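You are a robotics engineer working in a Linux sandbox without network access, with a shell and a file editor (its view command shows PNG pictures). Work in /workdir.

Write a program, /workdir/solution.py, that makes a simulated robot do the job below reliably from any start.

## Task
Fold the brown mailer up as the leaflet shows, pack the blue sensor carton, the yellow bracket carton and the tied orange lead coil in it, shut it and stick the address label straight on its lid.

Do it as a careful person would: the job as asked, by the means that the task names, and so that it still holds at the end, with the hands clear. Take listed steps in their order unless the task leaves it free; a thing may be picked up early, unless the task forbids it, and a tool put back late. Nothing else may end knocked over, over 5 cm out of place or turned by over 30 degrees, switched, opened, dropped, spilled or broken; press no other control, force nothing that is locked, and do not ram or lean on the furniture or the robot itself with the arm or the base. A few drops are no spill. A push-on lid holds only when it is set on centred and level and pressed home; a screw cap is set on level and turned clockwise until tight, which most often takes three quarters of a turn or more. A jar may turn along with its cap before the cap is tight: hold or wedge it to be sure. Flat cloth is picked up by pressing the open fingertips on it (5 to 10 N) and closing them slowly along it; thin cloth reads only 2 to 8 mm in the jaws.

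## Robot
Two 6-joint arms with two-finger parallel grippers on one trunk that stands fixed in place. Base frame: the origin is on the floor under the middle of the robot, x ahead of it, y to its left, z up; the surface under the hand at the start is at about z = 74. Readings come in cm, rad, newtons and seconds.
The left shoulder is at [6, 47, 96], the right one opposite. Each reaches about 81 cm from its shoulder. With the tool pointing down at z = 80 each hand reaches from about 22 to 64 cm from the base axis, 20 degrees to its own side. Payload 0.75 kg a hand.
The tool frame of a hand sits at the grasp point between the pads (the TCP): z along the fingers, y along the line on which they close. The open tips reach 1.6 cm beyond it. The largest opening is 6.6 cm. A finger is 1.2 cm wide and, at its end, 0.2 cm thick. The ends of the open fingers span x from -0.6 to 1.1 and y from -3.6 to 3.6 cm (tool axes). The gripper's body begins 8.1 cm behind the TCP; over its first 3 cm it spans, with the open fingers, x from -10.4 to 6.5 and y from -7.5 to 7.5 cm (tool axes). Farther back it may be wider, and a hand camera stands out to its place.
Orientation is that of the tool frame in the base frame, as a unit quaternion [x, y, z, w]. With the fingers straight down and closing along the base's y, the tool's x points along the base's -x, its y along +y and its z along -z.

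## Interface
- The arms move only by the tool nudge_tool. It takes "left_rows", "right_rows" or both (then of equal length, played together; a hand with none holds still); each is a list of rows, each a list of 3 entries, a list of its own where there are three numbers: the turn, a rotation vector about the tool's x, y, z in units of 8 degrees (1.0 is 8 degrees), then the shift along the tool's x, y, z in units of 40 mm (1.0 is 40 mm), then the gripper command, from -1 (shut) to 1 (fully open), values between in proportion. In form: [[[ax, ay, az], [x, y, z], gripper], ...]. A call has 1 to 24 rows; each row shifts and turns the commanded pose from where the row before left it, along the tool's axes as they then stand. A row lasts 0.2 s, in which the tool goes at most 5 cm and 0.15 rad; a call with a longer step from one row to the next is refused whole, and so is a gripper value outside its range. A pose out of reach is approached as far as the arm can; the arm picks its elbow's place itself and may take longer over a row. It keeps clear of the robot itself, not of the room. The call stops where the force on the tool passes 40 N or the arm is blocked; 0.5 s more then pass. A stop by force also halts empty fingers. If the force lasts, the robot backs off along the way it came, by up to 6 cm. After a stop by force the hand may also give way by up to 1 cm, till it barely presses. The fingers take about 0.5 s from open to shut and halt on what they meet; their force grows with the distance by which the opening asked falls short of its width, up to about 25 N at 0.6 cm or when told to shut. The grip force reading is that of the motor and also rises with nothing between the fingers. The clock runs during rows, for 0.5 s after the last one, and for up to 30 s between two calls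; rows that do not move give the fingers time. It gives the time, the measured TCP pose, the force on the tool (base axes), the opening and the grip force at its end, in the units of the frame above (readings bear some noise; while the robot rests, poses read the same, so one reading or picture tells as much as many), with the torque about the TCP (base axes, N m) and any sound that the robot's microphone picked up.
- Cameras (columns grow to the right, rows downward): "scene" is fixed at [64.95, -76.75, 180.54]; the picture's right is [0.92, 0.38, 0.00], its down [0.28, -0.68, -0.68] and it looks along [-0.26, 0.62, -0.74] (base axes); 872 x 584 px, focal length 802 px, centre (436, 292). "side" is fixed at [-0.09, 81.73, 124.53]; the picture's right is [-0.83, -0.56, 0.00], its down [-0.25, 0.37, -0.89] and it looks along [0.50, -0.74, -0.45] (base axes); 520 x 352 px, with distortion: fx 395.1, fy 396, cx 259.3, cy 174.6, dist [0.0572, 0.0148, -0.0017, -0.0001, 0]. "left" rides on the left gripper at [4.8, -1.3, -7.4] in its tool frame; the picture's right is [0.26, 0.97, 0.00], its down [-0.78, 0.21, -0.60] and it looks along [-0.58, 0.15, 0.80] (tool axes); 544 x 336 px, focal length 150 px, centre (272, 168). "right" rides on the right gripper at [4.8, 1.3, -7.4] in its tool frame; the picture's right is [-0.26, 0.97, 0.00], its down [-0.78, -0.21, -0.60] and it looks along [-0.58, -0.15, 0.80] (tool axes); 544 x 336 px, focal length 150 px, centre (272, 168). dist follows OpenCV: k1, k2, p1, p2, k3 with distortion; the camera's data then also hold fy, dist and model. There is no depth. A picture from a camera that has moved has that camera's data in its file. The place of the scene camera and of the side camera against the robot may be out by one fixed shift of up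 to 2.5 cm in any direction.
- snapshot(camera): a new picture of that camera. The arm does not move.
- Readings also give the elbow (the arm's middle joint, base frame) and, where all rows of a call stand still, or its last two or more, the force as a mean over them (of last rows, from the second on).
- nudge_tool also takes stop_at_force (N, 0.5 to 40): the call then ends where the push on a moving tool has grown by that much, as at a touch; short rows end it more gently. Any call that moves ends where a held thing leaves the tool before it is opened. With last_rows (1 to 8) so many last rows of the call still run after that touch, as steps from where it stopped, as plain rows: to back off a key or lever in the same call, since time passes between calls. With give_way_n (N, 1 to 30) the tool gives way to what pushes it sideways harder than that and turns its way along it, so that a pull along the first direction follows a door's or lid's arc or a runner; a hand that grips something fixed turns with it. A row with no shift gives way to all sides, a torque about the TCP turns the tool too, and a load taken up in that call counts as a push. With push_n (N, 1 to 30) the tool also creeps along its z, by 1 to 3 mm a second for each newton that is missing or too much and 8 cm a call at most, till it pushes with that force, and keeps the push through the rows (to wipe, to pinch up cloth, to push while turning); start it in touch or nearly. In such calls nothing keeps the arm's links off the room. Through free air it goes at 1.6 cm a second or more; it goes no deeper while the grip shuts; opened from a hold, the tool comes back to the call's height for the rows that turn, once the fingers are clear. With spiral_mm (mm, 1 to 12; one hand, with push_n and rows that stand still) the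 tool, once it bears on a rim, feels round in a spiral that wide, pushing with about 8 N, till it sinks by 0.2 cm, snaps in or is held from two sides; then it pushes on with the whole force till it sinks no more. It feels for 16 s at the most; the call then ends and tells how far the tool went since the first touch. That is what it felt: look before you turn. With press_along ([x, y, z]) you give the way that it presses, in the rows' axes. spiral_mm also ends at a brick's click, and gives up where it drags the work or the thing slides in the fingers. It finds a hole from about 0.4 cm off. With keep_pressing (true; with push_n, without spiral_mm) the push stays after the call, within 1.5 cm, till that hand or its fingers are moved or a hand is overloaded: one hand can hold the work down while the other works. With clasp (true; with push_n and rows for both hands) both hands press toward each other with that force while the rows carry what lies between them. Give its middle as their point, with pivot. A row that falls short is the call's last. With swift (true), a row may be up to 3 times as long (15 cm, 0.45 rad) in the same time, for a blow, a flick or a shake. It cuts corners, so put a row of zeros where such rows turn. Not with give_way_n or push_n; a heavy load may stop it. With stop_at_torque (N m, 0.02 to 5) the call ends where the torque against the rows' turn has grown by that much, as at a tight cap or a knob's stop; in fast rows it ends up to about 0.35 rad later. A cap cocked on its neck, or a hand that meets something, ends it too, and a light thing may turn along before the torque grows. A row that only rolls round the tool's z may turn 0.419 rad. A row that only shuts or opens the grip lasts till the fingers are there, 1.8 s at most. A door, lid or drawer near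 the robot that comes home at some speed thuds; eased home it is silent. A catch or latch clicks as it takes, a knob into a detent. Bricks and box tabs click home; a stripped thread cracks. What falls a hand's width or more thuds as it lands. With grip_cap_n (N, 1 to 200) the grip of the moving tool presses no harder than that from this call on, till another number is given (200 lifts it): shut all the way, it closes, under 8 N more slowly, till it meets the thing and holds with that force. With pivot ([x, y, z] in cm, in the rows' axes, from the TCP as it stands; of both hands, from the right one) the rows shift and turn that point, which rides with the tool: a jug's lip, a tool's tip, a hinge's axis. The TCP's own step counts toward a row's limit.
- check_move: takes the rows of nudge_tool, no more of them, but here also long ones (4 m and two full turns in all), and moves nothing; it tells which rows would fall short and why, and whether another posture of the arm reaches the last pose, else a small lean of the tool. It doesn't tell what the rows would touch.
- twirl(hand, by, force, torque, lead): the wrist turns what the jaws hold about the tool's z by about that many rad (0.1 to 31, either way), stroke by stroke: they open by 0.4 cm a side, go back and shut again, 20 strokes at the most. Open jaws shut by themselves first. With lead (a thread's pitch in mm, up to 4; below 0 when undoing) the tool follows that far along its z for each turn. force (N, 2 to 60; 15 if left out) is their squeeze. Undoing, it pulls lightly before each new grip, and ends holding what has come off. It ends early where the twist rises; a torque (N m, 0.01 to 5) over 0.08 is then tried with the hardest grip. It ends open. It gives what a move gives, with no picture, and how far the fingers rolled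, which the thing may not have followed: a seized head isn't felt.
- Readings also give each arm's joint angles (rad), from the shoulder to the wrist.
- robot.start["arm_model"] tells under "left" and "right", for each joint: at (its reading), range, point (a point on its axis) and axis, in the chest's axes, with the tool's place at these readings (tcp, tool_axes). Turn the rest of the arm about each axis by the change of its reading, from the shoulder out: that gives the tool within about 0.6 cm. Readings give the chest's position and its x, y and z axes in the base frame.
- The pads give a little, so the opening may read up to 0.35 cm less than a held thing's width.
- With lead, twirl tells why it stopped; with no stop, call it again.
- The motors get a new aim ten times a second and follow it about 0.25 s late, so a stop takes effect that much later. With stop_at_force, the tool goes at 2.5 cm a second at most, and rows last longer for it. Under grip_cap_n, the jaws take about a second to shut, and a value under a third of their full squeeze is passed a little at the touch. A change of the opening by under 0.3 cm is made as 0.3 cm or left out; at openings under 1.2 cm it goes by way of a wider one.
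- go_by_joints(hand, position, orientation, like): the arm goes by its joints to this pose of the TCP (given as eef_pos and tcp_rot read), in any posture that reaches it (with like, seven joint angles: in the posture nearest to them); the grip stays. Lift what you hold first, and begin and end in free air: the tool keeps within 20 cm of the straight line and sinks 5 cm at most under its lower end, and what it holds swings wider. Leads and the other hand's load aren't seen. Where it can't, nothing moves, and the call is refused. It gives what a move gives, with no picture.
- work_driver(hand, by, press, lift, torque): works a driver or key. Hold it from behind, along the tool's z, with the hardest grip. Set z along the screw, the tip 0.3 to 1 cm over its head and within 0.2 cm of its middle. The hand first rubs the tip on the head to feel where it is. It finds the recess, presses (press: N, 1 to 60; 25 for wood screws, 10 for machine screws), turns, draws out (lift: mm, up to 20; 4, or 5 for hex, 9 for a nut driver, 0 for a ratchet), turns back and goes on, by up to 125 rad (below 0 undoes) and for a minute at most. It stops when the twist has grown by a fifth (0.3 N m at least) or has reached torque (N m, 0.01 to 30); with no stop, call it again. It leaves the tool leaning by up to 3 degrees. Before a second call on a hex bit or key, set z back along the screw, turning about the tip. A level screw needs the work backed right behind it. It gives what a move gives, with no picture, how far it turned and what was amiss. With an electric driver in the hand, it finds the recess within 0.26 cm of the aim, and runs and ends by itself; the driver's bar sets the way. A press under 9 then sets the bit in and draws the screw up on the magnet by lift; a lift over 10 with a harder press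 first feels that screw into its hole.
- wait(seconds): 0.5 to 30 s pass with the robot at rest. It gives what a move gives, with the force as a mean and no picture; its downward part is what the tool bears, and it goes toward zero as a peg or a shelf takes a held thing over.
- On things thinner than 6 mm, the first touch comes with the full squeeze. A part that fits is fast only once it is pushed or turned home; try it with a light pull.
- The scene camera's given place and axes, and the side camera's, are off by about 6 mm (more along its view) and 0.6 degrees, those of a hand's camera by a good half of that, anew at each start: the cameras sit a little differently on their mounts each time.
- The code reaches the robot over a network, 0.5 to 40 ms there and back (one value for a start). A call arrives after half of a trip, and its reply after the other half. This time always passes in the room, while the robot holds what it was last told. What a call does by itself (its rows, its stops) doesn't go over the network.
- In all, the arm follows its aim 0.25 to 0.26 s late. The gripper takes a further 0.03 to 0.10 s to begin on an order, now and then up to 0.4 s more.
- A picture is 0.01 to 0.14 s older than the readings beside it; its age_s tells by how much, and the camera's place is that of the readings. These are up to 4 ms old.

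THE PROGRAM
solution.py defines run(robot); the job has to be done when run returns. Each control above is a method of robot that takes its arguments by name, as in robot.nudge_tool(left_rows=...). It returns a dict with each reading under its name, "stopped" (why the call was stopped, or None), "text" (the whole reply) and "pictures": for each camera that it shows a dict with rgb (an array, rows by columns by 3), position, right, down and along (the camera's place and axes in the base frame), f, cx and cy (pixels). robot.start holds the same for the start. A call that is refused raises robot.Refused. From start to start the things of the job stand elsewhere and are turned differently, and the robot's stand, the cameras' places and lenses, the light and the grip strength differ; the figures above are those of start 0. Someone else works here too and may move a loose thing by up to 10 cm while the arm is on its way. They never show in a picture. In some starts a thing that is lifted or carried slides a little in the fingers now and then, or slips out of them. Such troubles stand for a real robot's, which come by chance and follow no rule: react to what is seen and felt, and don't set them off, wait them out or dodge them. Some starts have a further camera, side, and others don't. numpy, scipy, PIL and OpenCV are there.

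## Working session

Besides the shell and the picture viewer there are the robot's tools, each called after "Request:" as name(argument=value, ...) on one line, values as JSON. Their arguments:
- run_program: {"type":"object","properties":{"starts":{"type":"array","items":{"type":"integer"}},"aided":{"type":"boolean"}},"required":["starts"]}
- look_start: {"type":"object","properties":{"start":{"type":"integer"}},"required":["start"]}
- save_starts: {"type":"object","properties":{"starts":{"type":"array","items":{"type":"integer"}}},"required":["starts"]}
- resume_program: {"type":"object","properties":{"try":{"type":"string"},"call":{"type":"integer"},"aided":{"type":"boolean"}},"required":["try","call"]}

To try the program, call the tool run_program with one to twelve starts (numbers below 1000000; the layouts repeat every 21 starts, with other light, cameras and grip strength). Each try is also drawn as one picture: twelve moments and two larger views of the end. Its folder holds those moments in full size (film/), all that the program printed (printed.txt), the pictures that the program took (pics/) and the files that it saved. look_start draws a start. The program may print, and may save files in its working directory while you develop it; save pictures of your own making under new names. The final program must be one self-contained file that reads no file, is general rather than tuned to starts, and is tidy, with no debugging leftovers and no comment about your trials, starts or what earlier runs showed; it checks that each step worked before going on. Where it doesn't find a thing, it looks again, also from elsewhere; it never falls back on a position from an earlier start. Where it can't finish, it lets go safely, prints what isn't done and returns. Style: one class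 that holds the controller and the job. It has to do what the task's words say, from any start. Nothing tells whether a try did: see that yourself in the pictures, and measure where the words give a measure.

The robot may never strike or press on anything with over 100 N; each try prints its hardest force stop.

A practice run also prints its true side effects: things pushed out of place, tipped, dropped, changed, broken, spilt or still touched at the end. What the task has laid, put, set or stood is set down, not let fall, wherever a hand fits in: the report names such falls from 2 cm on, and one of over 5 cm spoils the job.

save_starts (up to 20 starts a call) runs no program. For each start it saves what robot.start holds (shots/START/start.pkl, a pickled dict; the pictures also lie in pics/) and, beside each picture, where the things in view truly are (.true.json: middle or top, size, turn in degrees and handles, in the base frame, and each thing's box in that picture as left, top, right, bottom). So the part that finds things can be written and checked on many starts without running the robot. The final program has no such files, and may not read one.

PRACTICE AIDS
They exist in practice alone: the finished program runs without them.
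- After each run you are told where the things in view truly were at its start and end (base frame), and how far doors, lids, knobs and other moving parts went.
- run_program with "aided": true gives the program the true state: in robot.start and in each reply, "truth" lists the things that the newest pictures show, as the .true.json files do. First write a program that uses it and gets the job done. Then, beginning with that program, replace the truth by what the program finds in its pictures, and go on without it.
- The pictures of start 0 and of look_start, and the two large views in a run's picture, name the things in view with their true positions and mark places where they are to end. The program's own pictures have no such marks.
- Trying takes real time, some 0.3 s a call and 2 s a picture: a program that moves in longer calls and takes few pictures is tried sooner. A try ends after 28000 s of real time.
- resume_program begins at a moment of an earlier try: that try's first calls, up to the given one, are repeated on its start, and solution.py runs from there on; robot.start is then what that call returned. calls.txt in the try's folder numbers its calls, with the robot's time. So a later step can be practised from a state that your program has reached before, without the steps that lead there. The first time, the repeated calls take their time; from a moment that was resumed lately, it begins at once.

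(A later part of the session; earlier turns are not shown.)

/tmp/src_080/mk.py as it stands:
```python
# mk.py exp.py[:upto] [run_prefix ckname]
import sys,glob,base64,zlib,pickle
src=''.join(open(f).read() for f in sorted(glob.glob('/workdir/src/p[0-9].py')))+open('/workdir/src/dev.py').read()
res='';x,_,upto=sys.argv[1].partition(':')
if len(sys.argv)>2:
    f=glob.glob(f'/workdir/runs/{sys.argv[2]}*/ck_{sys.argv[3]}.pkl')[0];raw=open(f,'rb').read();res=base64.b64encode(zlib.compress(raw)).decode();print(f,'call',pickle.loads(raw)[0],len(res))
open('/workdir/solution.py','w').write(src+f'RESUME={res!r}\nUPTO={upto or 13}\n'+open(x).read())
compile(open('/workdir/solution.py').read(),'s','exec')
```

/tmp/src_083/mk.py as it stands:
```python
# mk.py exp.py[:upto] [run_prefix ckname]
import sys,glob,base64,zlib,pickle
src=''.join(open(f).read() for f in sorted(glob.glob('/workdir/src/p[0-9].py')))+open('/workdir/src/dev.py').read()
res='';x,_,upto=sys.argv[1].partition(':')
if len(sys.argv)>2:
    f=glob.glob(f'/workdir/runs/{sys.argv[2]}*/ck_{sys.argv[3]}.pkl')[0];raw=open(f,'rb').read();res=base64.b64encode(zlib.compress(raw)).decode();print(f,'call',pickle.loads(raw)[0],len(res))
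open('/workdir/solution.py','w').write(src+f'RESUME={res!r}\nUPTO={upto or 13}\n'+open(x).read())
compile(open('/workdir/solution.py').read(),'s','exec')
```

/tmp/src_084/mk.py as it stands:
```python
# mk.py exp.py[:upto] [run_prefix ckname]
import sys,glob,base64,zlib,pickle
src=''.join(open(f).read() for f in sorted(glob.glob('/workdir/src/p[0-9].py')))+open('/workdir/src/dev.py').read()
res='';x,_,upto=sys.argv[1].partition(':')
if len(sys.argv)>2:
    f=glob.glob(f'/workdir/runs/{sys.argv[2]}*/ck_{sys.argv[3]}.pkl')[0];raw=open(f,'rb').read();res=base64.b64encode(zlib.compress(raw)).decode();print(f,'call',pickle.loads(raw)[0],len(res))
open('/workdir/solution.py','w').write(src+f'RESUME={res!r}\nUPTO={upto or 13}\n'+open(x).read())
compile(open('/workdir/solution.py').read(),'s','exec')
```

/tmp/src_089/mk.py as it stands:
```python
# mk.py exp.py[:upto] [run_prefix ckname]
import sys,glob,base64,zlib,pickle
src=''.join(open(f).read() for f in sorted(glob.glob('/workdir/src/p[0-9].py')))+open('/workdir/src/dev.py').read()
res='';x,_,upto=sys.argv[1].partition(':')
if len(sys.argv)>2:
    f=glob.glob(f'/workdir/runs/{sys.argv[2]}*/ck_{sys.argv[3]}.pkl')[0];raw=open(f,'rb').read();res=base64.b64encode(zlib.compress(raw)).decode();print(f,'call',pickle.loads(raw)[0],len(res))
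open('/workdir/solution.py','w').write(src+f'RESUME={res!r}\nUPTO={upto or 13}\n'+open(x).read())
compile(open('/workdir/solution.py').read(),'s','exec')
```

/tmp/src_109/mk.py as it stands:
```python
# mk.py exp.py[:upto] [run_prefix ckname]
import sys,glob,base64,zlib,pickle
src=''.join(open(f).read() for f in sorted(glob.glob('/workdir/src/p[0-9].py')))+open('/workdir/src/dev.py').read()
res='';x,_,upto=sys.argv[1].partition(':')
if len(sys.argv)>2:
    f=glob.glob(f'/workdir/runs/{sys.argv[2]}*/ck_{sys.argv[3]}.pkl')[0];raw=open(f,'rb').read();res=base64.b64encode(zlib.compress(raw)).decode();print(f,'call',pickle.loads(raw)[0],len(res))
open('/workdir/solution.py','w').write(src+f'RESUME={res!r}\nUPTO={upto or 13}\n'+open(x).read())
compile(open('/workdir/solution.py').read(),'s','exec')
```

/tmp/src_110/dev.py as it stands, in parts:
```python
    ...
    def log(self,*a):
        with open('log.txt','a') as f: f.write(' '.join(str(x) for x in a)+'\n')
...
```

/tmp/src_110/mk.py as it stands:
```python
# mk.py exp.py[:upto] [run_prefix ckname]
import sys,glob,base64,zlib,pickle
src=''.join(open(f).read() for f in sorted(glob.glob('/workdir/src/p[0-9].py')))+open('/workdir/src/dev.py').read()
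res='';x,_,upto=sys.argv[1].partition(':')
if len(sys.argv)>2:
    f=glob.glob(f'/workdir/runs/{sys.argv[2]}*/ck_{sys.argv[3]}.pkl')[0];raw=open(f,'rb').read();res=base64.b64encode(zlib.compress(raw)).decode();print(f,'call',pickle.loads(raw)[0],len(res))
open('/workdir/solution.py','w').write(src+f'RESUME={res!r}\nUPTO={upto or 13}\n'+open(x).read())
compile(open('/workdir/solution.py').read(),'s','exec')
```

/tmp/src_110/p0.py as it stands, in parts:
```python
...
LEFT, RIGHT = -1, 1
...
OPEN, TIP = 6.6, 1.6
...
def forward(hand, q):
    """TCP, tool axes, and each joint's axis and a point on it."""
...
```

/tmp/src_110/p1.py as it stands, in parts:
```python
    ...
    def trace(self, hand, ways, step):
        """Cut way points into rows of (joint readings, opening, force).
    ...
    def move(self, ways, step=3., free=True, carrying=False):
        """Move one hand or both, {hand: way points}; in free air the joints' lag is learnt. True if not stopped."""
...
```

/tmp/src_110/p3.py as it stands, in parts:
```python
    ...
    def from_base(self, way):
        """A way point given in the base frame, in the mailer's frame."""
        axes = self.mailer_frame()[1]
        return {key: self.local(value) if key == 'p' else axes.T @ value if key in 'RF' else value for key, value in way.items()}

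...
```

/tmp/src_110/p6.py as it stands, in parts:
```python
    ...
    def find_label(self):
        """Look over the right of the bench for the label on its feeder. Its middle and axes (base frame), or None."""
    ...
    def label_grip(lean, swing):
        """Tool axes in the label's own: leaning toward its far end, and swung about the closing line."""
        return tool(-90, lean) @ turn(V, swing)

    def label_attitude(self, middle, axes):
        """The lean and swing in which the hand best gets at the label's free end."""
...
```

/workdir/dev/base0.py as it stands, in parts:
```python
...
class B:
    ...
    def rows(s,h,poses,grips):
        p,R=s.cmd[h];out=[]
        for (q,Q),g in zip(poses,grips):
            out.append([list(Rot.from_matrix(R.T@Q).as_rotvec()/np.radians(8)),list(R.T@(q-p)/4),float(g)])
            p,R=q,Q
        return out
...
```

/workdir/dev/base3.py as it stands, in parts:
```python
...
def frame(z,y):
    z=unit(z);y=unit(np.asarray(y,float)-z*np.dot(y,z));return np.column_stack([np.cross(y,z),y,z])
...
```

```bash
cd /workdir; cat src/p6.py; sed -n '/^## 12/,$p' runs/110_start78/log.txt | grep -v look | sed -E 's/\(row [0-9]+: the arm would meet the robot.s body;//' | cut -c1-150 | head -50; grep -B3 -A3 '!!!.*short' runs/110_start53/log.txt | cut -c1-200
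```

```text
    # ------------------------------------------------------------------ label

    def find_label(self):
        """Look over the right of the bench for the label on its feeder. Its middle and axes (base frame), or None."""
        for x, y in ((39, -35), (31, -36), (48, -36), (40, -27), (40, -44)):
            spot = np.array([x, y, LABEL_Z])
            self.move({RIGHT: [dict(p=self.tip(RIGHT) * [1, 1, 0] + 20 * UP), self.from_base(dict(self.gaze(spot, 16, tool(-90, 10)), sweep=True))]})
            seen = self.see_label(self.snap(RIGHT), spot, np.eye(3), 17)
            if seen:
                return seen
        return None

    def see_label(self, view, near, axes, within):
        """The label's middle and axes (base frame), if it lies in that plane within that far of that place."""
        disc = cv2.getStructuringElement(cv2.MORPH_ELLIPSE, (int(view['f'] / max(self.project(view, near)[1], 10)) * 2 + 1,) * 2)
        for light in (.3, 0, -.3, -.6):
            white, solid = (view['light'] > light) & (np.abs(view['warm'] - .02) < .12), np.zeros(view['warm'].shape, 'u1')
            cv2.drawContours(solid, cv2.findContours(white.astype('u1'), cv2.RETR_EXTERNAL, cv2.CHAIN_APPROX_NONE)[0], -1, 1, -1)
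            for middle, size, own in self.patches(view, cv2.morphologyEx(solid, cv2.MORPH_OPEN, disc), near, axes):
                if np.linalg.norm(middle - near) < within and np.abs(np.divide(size, LABEL_SIZE) - 1).max() < .13:
                    return self.fit_label(view, middle, own)
        return None

    def fit_label(self, view, middle, axes):
        """Refine the label's place by its four edges; its known size tells how far off it is."""
        eye, offsets = self.camera(view, self.state)[0], np.arange(-.6, .61, .03)
        normals = np.repeat([U, -U, V, -V], 12, 0)
        points = (normals + np.cross(UP, normals) * np.tile(np.linspace(-.8, .8, 12), 4)[:, None]) * [*LABEL_SIZE, 0] / 2
        gradient = np.c_[normals[:, :2], np.cross(points, normals)[:, 2], (points * normals).sum(1)]
        for _ in range(2):
            at = self.project(view, middle + (points[:, None] + normals[:, None] * offsets[:, None]) @ axes.T)[0]
            profile = map_coordinates(view['rgb'][..., 2].astype('f4'), [at[..., 1], at[..., 0]], order=1)
            miss, change = offsets[4:-4][(profile[:, :-8] - profile[:, 8:]).argmax(1)], np.zeros(4)
            for scale in (1, .3, .1, .05, .05):
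                weight = 1 / (1 + np.square((miss - gradient @ change) / scale))
                change = np.linalg.solve(gradient.T * weight @ gradient, gradient.T * weight @ miss)
            middle, axes = eye + (middle + axes[:, :2] @ change[:2] - eye) / (1 + change[3]), axes @ spin(UP, change[2])
        self.log('  label', middle, np.degrees(np.arctan2(-axes[0, 1], axes[1, 1])).round(1), np.median(np.abs(miss - gradient @ change)).round(2))  #D
        return middle, axes

    @staticmethod
    def label_grip(lean, swing):
        """Tool axes in the label's own: leaning toward its far end, and swung about the closing line."""
        return tool(-90, lean) @ turn(V, swing)

    def label_attitude(self, middle, axes):
        """The lean and swing in which the hand best gets at the label's free end."""
        def room(lean, swing):
            frame, tip = axes @ self.label_grip(lean, swing), middle + axes @ [-4.4, 0, -1]
            body = tip + np.array([(x, y, -z) for x in (-2.6, 2.6) for y, z in ((4.5, 6.7), (6, 8.8), (6, 11.3), (.5, 22))]) @ frame.T
            q = np.array([inverse(RIGHT, tip + axes @ shift - frame @ [0, 2.5, TIP], frame) for shift in ([0, 0, 0], [-2, 2, 5], [4, 0, 10])])
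            return min(np.maximum(body[:, 0] - BASE_FRONT, body[:, 2] - BASE_TOP).min() / 8, q[:, 4].min() - .3,
                       ([2.95, 2.4, 2.75] - np.abs(q[:, [2, 3, 5]])).min())

        return max(((lean, swing) for lean in range(25, 56, 3) for swing in (-15, -8, 0, 8, 15)),
                   key=lambda pair: min(room(*pair), .08) * 600 + pair[0] - abs(pair[1]) / 4)

    def take_label(self, middle, axes):
        """Scoop the label's free end up, pinch it and peel it off its feeder. The tool's swing."""
        lean, swing = self.label_attitude(middle, axes)

        def at(along, up, **way):
            return self.from_base(dict(way, p=middle + axes @ [along, 0, up], finger=1, R=axes @ self.label_grip(lean, swing)))

        self.move({RIGHT: [at(-5.5, 9, gap=OPEN, sweep=True), at(-5.5, 4.5), dict(rows=2)]}, step=1.3)
        middle, axes = self.see_label(self.snap(RIGHT), middle, axes, 3) or (middle, axes)
        slope = np.tan(np.radians(lean))
        back, low = -4.5 - slope / 2, -.5 - .65 / slope
        self.move({RIGHT: [at(back, 2, gap=5), at(back, -.3, step=.6), at(-4.2, low, step=.4)]})
        self.move({RIGHT: [at(-3.3, low - .2), at(-2.9, -.3), at(-2.6, .6), dict(gap=0, finger=1, rows=7), dict(rows=3)]}, step=.3, free=False)
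        self.lab('pinched')  #D
        self.move({RIGHT: [at(-2.2, 1.4), at(-1.2, 3), at(.2, 5.5), at(.2, 9, step=1)]}, step=.35, free=False)
        return swing

    def lay_label(self, swing):
        """Bring the label over the lid, see how it sits in the fingers, and lay it down far end first."""
        square, slant = turn(UP, 90), turn(V, 25)
        frame = square @ self.label_grip(65, swing)
        hover = LABEL_PLACE + [0, -2, 5.2]
        self.move({RIGHT: [dict(R=square @ self.label_grip(8, swing), p=self.tip(RIGHT) * [1, 1, 0] + 19 * UP, sweep=True),
                           dict(p=hover + [6, -2, 5], R=square @ self.label_grip(30, swing)), dict(p=hover + 3 * UP, R=frame)],
                   LEFT: self.gaze([3.5, 1, LID_TOP + 1], 11, inward(LEFT, 30, 180, pitch=-10))})
        self.go(RIGHT, hover, step=.6)
        view = self.snap(LEFT)
        self.absorb(view)
        to_base, tip = self.mailer_frame()[1], self.tip(RIGHT)
        seen = self.see_label(view, self.world(tip + square @ slant @ (2.3 * U)), to_base @ square @ slant, 3)
        self.lab('hover')  #D
        if not seen:
            return False
        middle, axes = self.local(seen[0]), to_base.T @ seen[1]
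        mend = square @ slant @ axes.T
        frame, arm = mend @ frame, mend @ (tip - middle) - square @ slant @ (4 * U)
        end, length = LABEL_PLACE + 4 * V, -arm @ square @ slant[:, 0]
        self.log('arm', arm, length, Rotation.from_matrix(mend).as_rotvec(degrees=True))  #D
        self.move({RIGHT: [dict(p=end + arm + .8 * UP, R=frame, step=.5), dict(p=end + arm, step=.3)]}, free=False)
        self.lab('touch')  #D
        self.move({RIGHT: [dict(p=end + turn(U, angle) @ arm, rows=2) for angle in (6, 12, 18)]}, free=False)
        self.lab('laid')  #D
        self.move({LEFT: [dict(p=LABEL_PLACE + [0, 2.8, 3], R=inward(LEFT, 35, 0), gap=0), dict(p=LABEL_PLACE + [0, 2.8, .6], step=.6)]})
        self.land(LEFT, LABEL_PLACE + 2.8 * V)
        self.go(LEFT, F=-10 * UP, rows=3, free=False)
        self.lab('pressed')  #D
        self.ck('pressed')  #D
        self.move({RIGHT: [dict(gap=2.5, finger=1, rows=5), dict(rows=2)]}, free=False)
        self.lab('opened')  #D
        tip = self.tip(RIGHT, 1)
        self.go(RIGHT, tip - 5 * V + .5 * UP, finger=1, step=.4, free=False)
        self.go(RIGHT, tip - 4 * V + 6 * UP, square @ self.label_grip(40, swing))
        self.rise(LEFT)
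        return True

    def rub_label(self):
        """Dab the whole label down, from the end that is stuck toward the other."""
        self.move({RIGHT: dict(p=[16, -8, 15], R=inward(RIGHT, 25), gap=OPEN), LEFT: dict(p=LABEL_PLACE + [0, 3, 1.5])})
        for v in (3.3, 1.7, 0, -1.7, -3.3):
            spots = [LABEL_PLACE + [u, v, 0] for u in (0, -2.2, 2.2)]
            self.move({LEFT: [way for spot in spots for way in (
                dict(p=spot + 1.3 * UP), dict(p=spot, rows=2), dict(F=-8 * UP), dict(rows=2), dict(p=spot + 1.3 * UP, F=[0, 0, 0], rows=2))]},
                free=False)
        self.rise(LEFT, height=12)
## 12 stick the label on
  label [ 33.31 -33.35  81.94] -8.0 0.03
  442 label found [[[33.6, -33.0, 81.5], -97.0, 0, [81.5, 81.6]]] F [-2.  3.  0.] gap 6.58 err [-0.3  0.3  0.1]
  label [ 32.76 -32.76  82.  ] -7.9 0.02
!!! 446 None {1: "row 6  short by 0.3 cm and 0.0 rad)"}
!!! 447 None {1: "row 1  short by 0.8 cm and 0.017 rad)"}
!!! 448 None {1: "row 1  short by 0.9 cm and 0.0 rad)"}
!!! 449 None {1: "row 1  short by 1.3 cm and 0.0 rad)"}
!!! 450 None {1: "row 1  short by 1.6 cm and 0.017 rad)"}
!!! 451 None {1: "row 1  short by 1.8 cm and 0.017 rad)"}
!!! 452 None {1: "row 1  short by 2.0 cm and 0.017 rad)"}
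!!! 453 None {1: "row 1  short by 1.8 cm and 0.017 rad)"}
!!! 454 None {1: "row 13  short by 0.4 cm and 0.0 rad)"}
!!! 455 None {1: "row 1  short by 1.1 cm and 0.017 rad)"}
!!! 456 None {1: "row 1  short by 1.1 cm and 0.017 rad)"}
!!! 457 None {1: "row 1  short by 1.0 cm and 0.017 rad)"}
!!! 458 None {1: "row 1  short by 1.1 cm and 0.017 rad)"}
  458 label pinched [[[33.6, -33.0, 81.5], -97.0, 0, [81.5, 81.6]]] F [0. 0. 2.] gap 0.0 err [-0.1  0.9  0.5]
!!! 459 None {1: "row 1  short by 0.7 cm and 0.0 rad)"}
!!! 460 None {1: "row 1  short by 0.8 cm and 0.017 rad)"}
== ck label 463 t=783
   took over 1 None [-0.31 -0.3  -0.66]
  468 label hover [[[33.6, -33.0, 81.5], -97.0, 0, [81.4, 81.6]]] F [ 3. -1.  2.] gap 0.0 err [-0.1 -0.1 -0.1]
  label [ 33.07 -33.3   81.94] -8.2 0.02
  471 label found [[[33.6, -33.0, 81.5], -97.0, 0, [81.4, 81.6]]] F [-1.  2.  0.] gap 6.4 err [-0.4  0.1  0.2]
  label [ 32.74 -32.78  81.99] -7.9 0.02
!!! 475 None {1: "row 8  short by 0.4 cm and 0.0 rad)"}
!!! 476 None {1: "row 19  short by 0.4 cm and 0.0 rad)"}
!!! 477 None {1: "row 1  short by 0.3 cm and 0.017 rad)"}
!!! 478 None {1: "row 1  short by 0.3 cm and 0.017 rad)"}
  479 label pinched [[[33.6, -33.0, 81.5], -97.0, 0, [81.4, 81.6]]] F [ 0. -2.  2.] gap 0.03 err [0.1 0.1 0.2]
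== ck label2 482 t=828
   took over 1 None [-0.48 -0.18 -0.82]
  label [40.78 -0.   83.64] 2.7 0.06
  487 label hover [[[40.7, 0.8, 83.7], -88.0, 31, [81.8, 85.7]]] F [ 3. -1.  2.] gap 0.03 err [-0.1  0.1 -0.1]
arm [-0.71 -6.6   3.2 ] 7.334476667575462 [ 0.   -0.69 -1.48]
  488 label touch [[[40.7, 0.8, 83.7], -88.0, 31, [81.8, 85.7]]] F [ 3. -1.  2.] gap 0.03 err [ 0.1  0.1 -0.1]
  489 label laid [[[40.7, 0.8, 83.7], -88.0, 31, [81.8, 85.7]]] F [ 3. -0.  2.] gap 0.03 err [0.2 0.2 0.1]
  492 t=853 land l tip [2.4 2.8 6.3] err [ 0.1 -0.1  0.6] F [-2. -2.  6.] gap 0.0 25.7
  493 label pressed [[[40.7, 0.8, 83.7], -88.0, 31, [81.8, 85.7]]] F [ 2. -1.  1.] gap 0.03 err [0.2 0.2 0. ]
== ck pressed 493 t=854
  494 label opened [[[40.7, 0.8, 83.7], -88.0, 31, [81.8, 85.7]]] F [ 0. -0. -3.] gap 2.55 err [ 0.3 -0.1 -0.2]
!!! 495 None {1: "row 12  short by 0.4 cm and 0.0 rad)"}
!!! 496 None {1: "row 1  short by 1.3 cm and 0.017 rad)"}
   took over 1 None [ 0.04 -0.64 -1.82]
  label [40.14  0.31 79.95] -1.1 0.02
  513 label end [[[40.0, 0.8, 79.9], -89.0, 2, [79.7, 80.1]]] F [-1.  1. -0.] gap 6.33 err [-0.   0.1  0.3]
== ck s13 513 t=902
DONE
end t=911 calls 519
  463 label pressed [[[40.7, 0.4, 83.7], -91.0, 31, [81.7, 85.7]]] F [3. 0. 2.] gap 0.0 err [-0.   0.1 -0.1]
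== ck pressed 463 t=797
  464 label opened [[[40.7, 0.4, 83.7], -91.0, 31, [81.7, 85.7]]] F [-4.  1. -3.] gap 2.52 err [-0. -0.  0.]
!!! 465 None {1: "row 13 (row 13: the arm would meet the robot's body; short by 0.4 cm and 0.0 rad)"}
   took over 1 None [ 0.12 -0.67 -2.17]
 look pic107 l ok 156 0.25 [ 39.5   3.7 -89.9] err [ 0.3  0.1 -0.9] front=89 back=90(91) lid=88(91) tuck=89 fearL=90 bearL=89(90) outerL=90(90) ridgeL=80(81) innerL=99(98) wingL=90(89) fearR=90(90) be
  label [39.92  1.44 79.92] -2.3 0.02
```

```bash
cd /workdir/src; cat > xc.py <<'E'
def experiment(b):
    middle,axes=b.find_label();lean,swing=b.label_attitude(middle,axes);b.log(lean,swing)
    def at(along, up, **way): return b.from_base(dict(way, p=middle + axes @ [along, 0, up], finger=1, R=axes @ b.label_grip(lean, swing)))
    b.move({RIGHT: [at(-5.5, 9, gap=OPEN, sweep=True), at(-5.5, 4.5), dict(rows=2)]}, step=1.3)
    first=1
    for swing in(-15,-8,0,8,15):
      o=[]
      for lean in range(25,56,3):
        slope = np.tan(np.radians(lean));back, low = -4.5 - slope / 2, -.5 - .65 / slope
        (point,frame),rows=b.command[RIGHT],[]
        try: T=b.trace(RIGHT,[at(back,-.3,gap=5),at(-4.2,low),at(-2.9,-.3),at(-2.6,.6,gap=0)],9)
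        except RuntimeError: o.append(f'{lean}:X');continue
        for q,gap,_ in T[-12:]:
            to,ax=forward(RIGHT,q)[:2]
            rows.append([(Rotation.from_matrix(frame.T@ax).as_rotvec(degrees=True)/8).tolist(),((to-point)@frame/4).tolist(),2*gap/OPEN-1]);point,frame=to,ax
        r=b.robot.check_move(right_rows=rows)
        s=re.findall(r'short by ([\d.]+)',r['text'])
        if first or (lean,swing)==(55,0): b.log({k:str(v)[:400] for k,v in r.items()});first=0
        o.append(f'{lean}:{max(s) if s else "-"}')
      b.log(swing,*o)
E
python3 mk.py xc.py 110_start78 s12
```

```text
/workdir/runs/110_start78/ck_s12.pkl call 440 27264
```

```bash
cd /workdir/src; ls; cat xc.py; cat p6.py
```

```text
dev.py
dry.py
ed.py
fin.py
mk.py
off.py
p0.py
p1.py
p2.py
p3.py
p4.py
p5.py
p6.py
p7.py
p8.py
reach.py
rec.py
t1.py
t10.py
t11.py
t12.py
t13.py
t14.py
t2.py
t20.py
t21.py
t3.py
t4.py
t5.py
t6.py
t7.py
t8.py
t9.py
tips.py
x1.py
x10.py
x11.py
x12.py
x13.py
x14.py
x15.py
x16.py
x17.py
x2.py
x3.py
x4.py
x5.py
x6.py
x7.py
x8.py
x9.py
xa.py
xb.py
xc.py
xg.py
xh.py
xj.py
xv.py
xw.py
def experiment(b):
    middle,axes=b.find_label();lean,swing=b.label_attitude(middle,axes);b.log(lean,swing)
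    def at(along, up, **way): return b.from_base(dict(way, p=middle + axes @ [along, 0, up], finger=1, R=axes @ b.label_grip(lean, swing)))
    b.move({RIGHT: [at(-5.5, 9, gap=OPEN, sweep=True), at(-5.5, 4.5), dict(rows=2)]}, step=1.3)
    first=1
    for swing in(-15,-8,0,8,15):
      o=[]
      for lean in range(25,56,3):
        slope = np.tan(np.radians(lean));back, low = -4.5 - slope / 2, -.5 - .65 / slope
        (point,frame),rows=b.command[RIGHT],[]
        try: T=b.trace(RIGHT,[at(back,-.3,gap=5),at(-4.2,low),at(-2.9,-.3),at(-2.6,.6,gap=0)],9)
        except RuntimeError: o.append(f'{lean}:X');continue
        for q,gap,_ in T[-12:]:
            to,ax=forward(RIGHT,q)[:2]
            rows.append([(Rotation.from_matrix(frame.T@ax).as_rotvec(degrees=True)/8).tolist(),((to-point)@frame/4).tolist(),2*gap/OPEN-1]);point,frame=to,ax
        r=b.robot.check_move(right_rows=rows)
        s=re.findall(r'short by ([\d.]+)',r['text'])
        if first or (lean,swing)==(55,0): b.log({k:str(v)[:400] for k,v in r.items()});first=0
        o.append(f'{lean}:{max(s) if s else "-"}')
      b.log(swing,*o)

    # ------------------------------------------------------------------ label

    def find_label(self):
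        """Look over the right of the bench for the label on its feeder. Its middle and axes (base frame), or None."""
        for x, y in ((39, -35), (31, -36), (48, -36), (40, -27), (40, -44)):
            spot = np.array([x, y, LABEL_Z])
            self.move({RIGHT: [dict(p=self.tip(RIGHT) * [1, 1, 0] + 20 * UP), self.from_base(dict(self.gaze(spot, 16, tool(-90, 10)), sweep=True))]})
            seen = self.see_label(self.snap(RIGHT), spot, np.eye(3), 17)
            if seen:
                return seen
        return None

    def see_label(self, view, near, axes, within):
        """The label's middle and axes (base frame), if it lies in that plane within that far of that place."""
        disc = cv2.getStructuringElement(cv2.MORPH_ELLIPSE, (int(view['f'] / max(self.project(view, near)[1], 10)) * 2 + 1,) * 2)
        for light in (.3, 0, -.3, -.6):
            white, solid = (view['light'] > light) & (np.abs(view['warm'] - .02) < .12), np.zeros(view['warm'].shape, 'u1')
            cv2.drawContours(solid, cv2.findContours(white.astype('u1'), cv2.RETR_EXTERNAL, cv2.CHAIN_APPROX_NONE)[0], -1, 1, -1)
            for middle, size, own in self.patches(view, cv2.morphologyEx(solid, cv2.MORPH_OPEN, disc), near, axes):
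                if np.linalg.norm(middle - near) < within and np.abs(np.divide(size, LABEL_SIZE) - 1).max() < .13:
                    return self.fit_label(view, middle, own)
        return None

    def fit_label(self, view, middle, axes):
        """Refine the label's place by its four edges; its known size tells how far off it is."""
        eye, offsets = self.camera(view, self.state)[0], np.arange(-.6, .61, .03)
        normals = np.repeat([U, -U, V, -V], 12, 0)
        points = (normals + np.cross(UP, normals) * np.tile(np.linspace(-.8, .8, 12), 4)[:, None]) * [*LABEL_SIZE, 0] / 2
        gradient = np.c_[normals[:, :2], np.cross(points, normals)[:, 2], (points * normals).sum(1)]
        for _ in range(2):
            at = self.project(view, middle + (points[:, None] + normals[:, None] * offsets[:, None]) @ axes.T)[0]
            profile = map_coordinates(view['rgb'][..., 2].astype('f4'), [at[..., 1], at[..., 0]], order=1)
            miss, change = offsets[4:-4][(profile[:, :-8] - profile[:, 8:]).argmax(1)], np.zeros(4)
            for scale in (1, .3, .1, .05, .05):
                weight = 1 / (1 + np.square((miss - gradient @ change) / scale))
                change = np.linalg.solve(gradient.T * weight @ gradient, gradient.T * weight @ miss)
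            middle, axes = eye + (middle + axes[:, :2] @ change[:2] - eye) / (1 + change[3]), axes @ spin(UP, change[2])
        self.log('  label', middle, np.degrees(np.arctan2(-axes[0, 1], axes[1, 1])).round(1), np.median(np.abs(miss - gradient @ change)).round(2))  #D
        return middle, axes

    @staticmethod
    def label_grip(lean, swing):
        """Tool axes in the label's own: leaning toward its far end, and swung about the closing line."""
        return tool(-90, lean) @ turn(V, swing)

    def label_attitude(self, middle, axes):
        """The lean and swing in which the hand best gets at the label's free end."""
        def room(lean, swing):
            frame, tip = axes @ self.label_grip(lean, swing), middle + axes @ [-4.4, 0, -1]
            body = tip + np.array([(x, y, -z) for x in (-2.6, 2.6) for y, z in ((4.5, 6.7), (6, 8.8), (6, 11.3), (.5, 22))]) @ frame.T
            q = np.array([inverse(RIGHT, tip + axes @ shift - frame @ [0, 2.5, TIP], frame) for shift in ([0, 0, 0], [-2, 2, 5], [4, 0, 10])])
            return min(np.maximum(body[:, 0] - BASE_FRONT, body[:, 2] - BASE_TOP).min() / 8, q[:, 4].min() - .3,
                       ([2.95, 2.4, 2.75] - np.abs(q[:, [2, 3, 5]])).min())

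        return max(((lean, swing) for lean in range(25, 56, 3) for swing in (-15, -8, 0, 8, 15)),
                   key=lambda pair: min(room(*pair), .08) * 600 + pair[0] - abs(pair[1]) / 4)

    def take_label(self, middle, axes):
        """Scoop the label's free end up, pinch it and peel it off its feeder. The tool's swing."""
        lean, swing = self.label_attitude(middle, axes)

        def at(along, up, **way):
            return self.from_base(dict(way, p=middle + axes @ [along, 0, up], finger=1, R=axes @ self.label_grip(lean, swing)))

        self.move({RIGHT: [at(-5.5, 9, gap=OPEN, sweep=True), at(-5.5, 4.5), dict(rows=2)]}, step=1.3)
        middle, axes = self.see_label(self.snap(RIGHT), middle, axes, 3) or (middle, axes)
        slope = np.tan(np.radians(lean))
        back, low = -4.5 - slope / 2, -.5 - .65 / slope
        self.move({RIGHT: [at(back, 2, gap=5), at(back, -.3, step=.6), at(-4.2, low, step=.4)]})
        self.move({RIGHT: [at(-3.3, low - .2), at(-2.9, -.3), at(-2.6, .6), dict(gap=0, finger=1, rows=7), dict(rows=3)]}, step=.3, free=False)
        self.lab('pinched')  #D
        self.move({RIGHT: [at(-2.2, 1.4), at(-1.2, 3), at(.2, 5.5), at(.2, 9, step=1)]}, step=.35, free=False)
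        return swing

    def lay_label(self, swing):
        """Bring the label over the lid, see how it sits in the fingers, and lay it down far end first."""
        square, slant = turn(UP, 90), turn(V, 25)
        frame = square @ self.label_grip(65, swing)
        hover = LABEL_PLACE + [0, -2, 5.2]
        self.move({RIGHT: [dict(R=square @ self.label_grip(8, swing), p=self.tip(RIGHT) * [1, 1, 0] + 19 * UP, sweep=True),
                           dict(p=hover + [6, -2, 5], R=square @ self.label_grip(30, swing)), dict(p=hover + 3 * UP, R=frame)],
                   LEFT: self.gaze([3.5, 1, LID_TOP + 1], 11, inward(LEFT, 30, 180, pitch=-10))})
        self.go(RIGHT, hover, step=.6)
        view = self.snap(LEFT)
        self.absorb(view)
        to_base, tip = self.mailer_frame()[1], self.tip(RIGHT)
        seen = self.see_label(view, self.world(tip + square @ slant @ (2.3 * U)), to_base @ square @ slant, 3)
        self.lab('hover')  #D
        if not seen:
            return False
        middle, axes = self.local(seen[0]), to_base.T @ seen[1]
        mend = square @ slant @ axes.T
        frame, arm = mend @ frame, mend @ (tip - middle) - square @ slant @ (4 * U)
        end, length = LABEL_PLACE + 4 * V, -arm @ square @ slant[:, 0]
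        self.log('arm', arm, length, Rotation.from_matrix(mend).as_rotvec(degrees=True))  #D
        self.move({RIGHT: [dict(p=end + arm + .8 * UP, R=frame, step=.5), dict(p=end + arm, step=.3)]}, free=False)
        self.lab('touch')  #D
        self.move({RIGHT: [dict(p=end + turn(U, angle) @ arm, rows=2) for angle in (6, 12, 18)]}, free=False)
        self.lab('laid')  #D
        self.move({LEFT: [dict(p=LABEL_PLACE + [0, 2.8, 3], R=inward(LEFT, 35, 0), gap=0), dict(p=LABEL_PLACE + [0, 2.8, .6], step=.6)]})
        self.land(LEFT, LABEL_PLACE + 2.8 * V)
        self.go(LEFT, F=-10 * UP, rows=3, free=False)
        self.lab('pressed')  #D
        self.ck('pressed')  #D
        self.move({RIGHT: [dict(gap=2.5, finger=1, rows=5), dict(rows=2)]}, free=False)
        self.lab('opened')  #D
        tip = self.tip(RIGHT, 1)
        self.go(RIGHT, tip - 5 * V + .5 * UP, finger=1, step=.4, free=False)
        self.go(RIGHT, tip - 4 * V + 6 * UP, square @ self.label_grip(40, swing))
        self.rise(LEFT)
        return True

    def rub_label(self):
        """Dab the whole label down, from the end that is stuck toward the other."""
        self.move({RIGHT: dict(p=[16, -8, 15], R=inward(RIGHT, 25), gap=OPEN), LEFT: dict(p=LABEL_PLACE + [0, 3, 1.5])})
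        for v in (3.3, 1.7, 0, -1.7, -3.3):
            spots = [LABEL_PLACE + [u, v, 0] for u in (0, -2.2, 2.2)]
            self.move({LEFT: [way for spot in spots for way in (
                dict(p=spot + 1.3 * UP), dict(p=spot, rows=2), dict(F=-8 * UP), dict(rows=2), dict(p=spot + 1.3 * UP, F=[0, 0, 0], rows=2))]},
                free=False)
        self.rise(LEFT, height=12)
```

Request:
resume_program(try="110_start78", call=440, aided=true)

```text
start 78: the program ran to its end; ended at 764 s after 55 calls; force stops 0; side effects: none; picture: runs/111_start78/film.png
truly, at the start (base frame, cm): brown mailer middle [31.0, 4.3, 74.1], turned -69.0 degrees; blue sensor carton middle [32.7, 34.2, 74.9], turned -121.0 degrees; brown mailer inside top [31.4, 4.5, 74.3], turned -69.0 degrees; yellow bracket carton middle [51.8, 28.0, 74.9], turned 145.0 degrees; tied orange lead coil middle [43.7, 48.5, 74.8], turned 16.0 degrees; address label middle [33.6, -33.0, 81.5], turned -97.0 degrees; brown mailer right outer wall middle [35.4, -7.1, 74.1], turned to -0.0 degrees (shut 90.0, open 0.0); brown mailer right wall top middle [36.6, -10.1, 74.1], turned to 0.0 degrees (shut 90.0, open 0.0); brown mailer right back ear middle [43.0, -3.3, 74.1], turned to 0.0 degrees (shut 90.0, open 0.0); brown mailer right inner wall middle [37.8, -13.0, 74.1], turned to 0.0 degrees (shut 90.0, open 0.0); brown mailer right front ear middle [27.3, -9.4, 74.1], turned to -0.0 degrees (shut 90.0, open 0.0); brown mailer back wall middle [39.0, 7.5, 74.1], turned to -0.0 degrees (shut 90.0, open 0.0); brown mailer front wall middle [23.0, 1.2, 74.1], turned to 0.0 degrees (shut 90.0, open 0.0); brown mailer right lid wing middle [50.6, 0.9, 74.1], turned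 to 0.0 degrees (shut 90.0, open 0.0); brown mailer lid middle [46.8, 10.5, 74.1], turned to -0.0 degrees (shut 90.0, open 0.0); brown mailer left lid wing middle [43.1, 20.2, 74.1], turned to 0.0 degrees (shut 90.0, open 0.0)
truly, at the end (base frame, cm): brown mailer middle [39.2, 3.4, 74.1], turned -88.0 degrees; blue sensor carton middle [39.9, 8.7, 75.2], turned 2.0 degrees; brown mailer inside top [39.6, 3.4, 74.3], turned -88.0 degrees; yellow bracket carton middle [41.2, 4.1, 75.2], turned -178.0 degrees; tied orange lead coil middle [38.3, -1.9, 75.1], turned -35.0 degrees; address label middle [33.6, -33.0, 81.5], turned -97.0 degrees; brown mailer left wall top middle [38.8, 12.4, 80.0], turned to 80.5 degrees (shut 90.0, open 0.0); label feeder middle [37.9, -33.5, 77.7], turned -97.0 degrees; brown mailer left lid wing middle [38.9, 11.6, 77.6], turned to 88.9 degrees (shut 90.0, open 0.0); brown mailer left outer wall middle [38.8, 12.7, 77.1], turned to 89.6 degrees (shut 90.0, open 0.0); brown mailer left inner wall middle [38.9, 12.0, 77.2], turned to 98.7 degrees (shut 90.0, open 0.0); brown mailer left back ear middle [41.9, 12.5, 76.9], turned to 89.5 degrees (shut 90.0, open 0.0); brown mailer left front ear middle [35.6, 12.2, 77.0], turned to 89.5 degrees (shut 90.0, open 0.0); brown mailer lid middle [39.3, 3.4, 79.7], turned to 91.1 degrees (shut 90.0, open 0.0); brown mailer back wall middle [44.8, 3.6, 77.1], turned to 91.3 degrees (shut 90.0, open 0.0); brown mailer tuck flap middle [33.8, 3.1, 76.9], turned to 88.5 degrees (shut 90.0, open 0.0)
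truly, parts that move: brown mailer right outer wall turns from 90 (shut) to 0 (open) degrees: -0 at the start, -5.1 to 90.4 on the way, 89.6 at the end; brown mailer right wall top turns from 90 (shut) to 0 (open) degrees: 0 at the start, -0.3 to 98.6 on the way, 94.8 at the end; brown mailer right back ear turns from 90 (shut) to 0 (open) degrees: 0 at the start, -73.3 to 149.2 on the way, 89.5 at the end; brown mailer right inner wall turns from 90 (shut) to 0 (open) degrees: 0 at the start, 0 to 109.1 on the way, 85.1 at the end; brown mailer right front ear turns from 90 (shut) to 0 (open) degrees: -0 at the start, -33.2 to 147.6 on the way, 89.5 at the end; brown mailer back wall turns from 90 (shut) to 0 (open) degrees: -0 at the start, -0 to 160.7 on the way, 91.3 at the end; brown mailer front wall turns from 90 (shut) to 0 (open) degrees: 0 at the start, 0 to 90 on the way, 89.1 at the end; brown mailer right lid wing turns from 90 (shut) to 0 (open) degrees: 0 at the start, 0 to 95 on the way, 88.3 at the end
```

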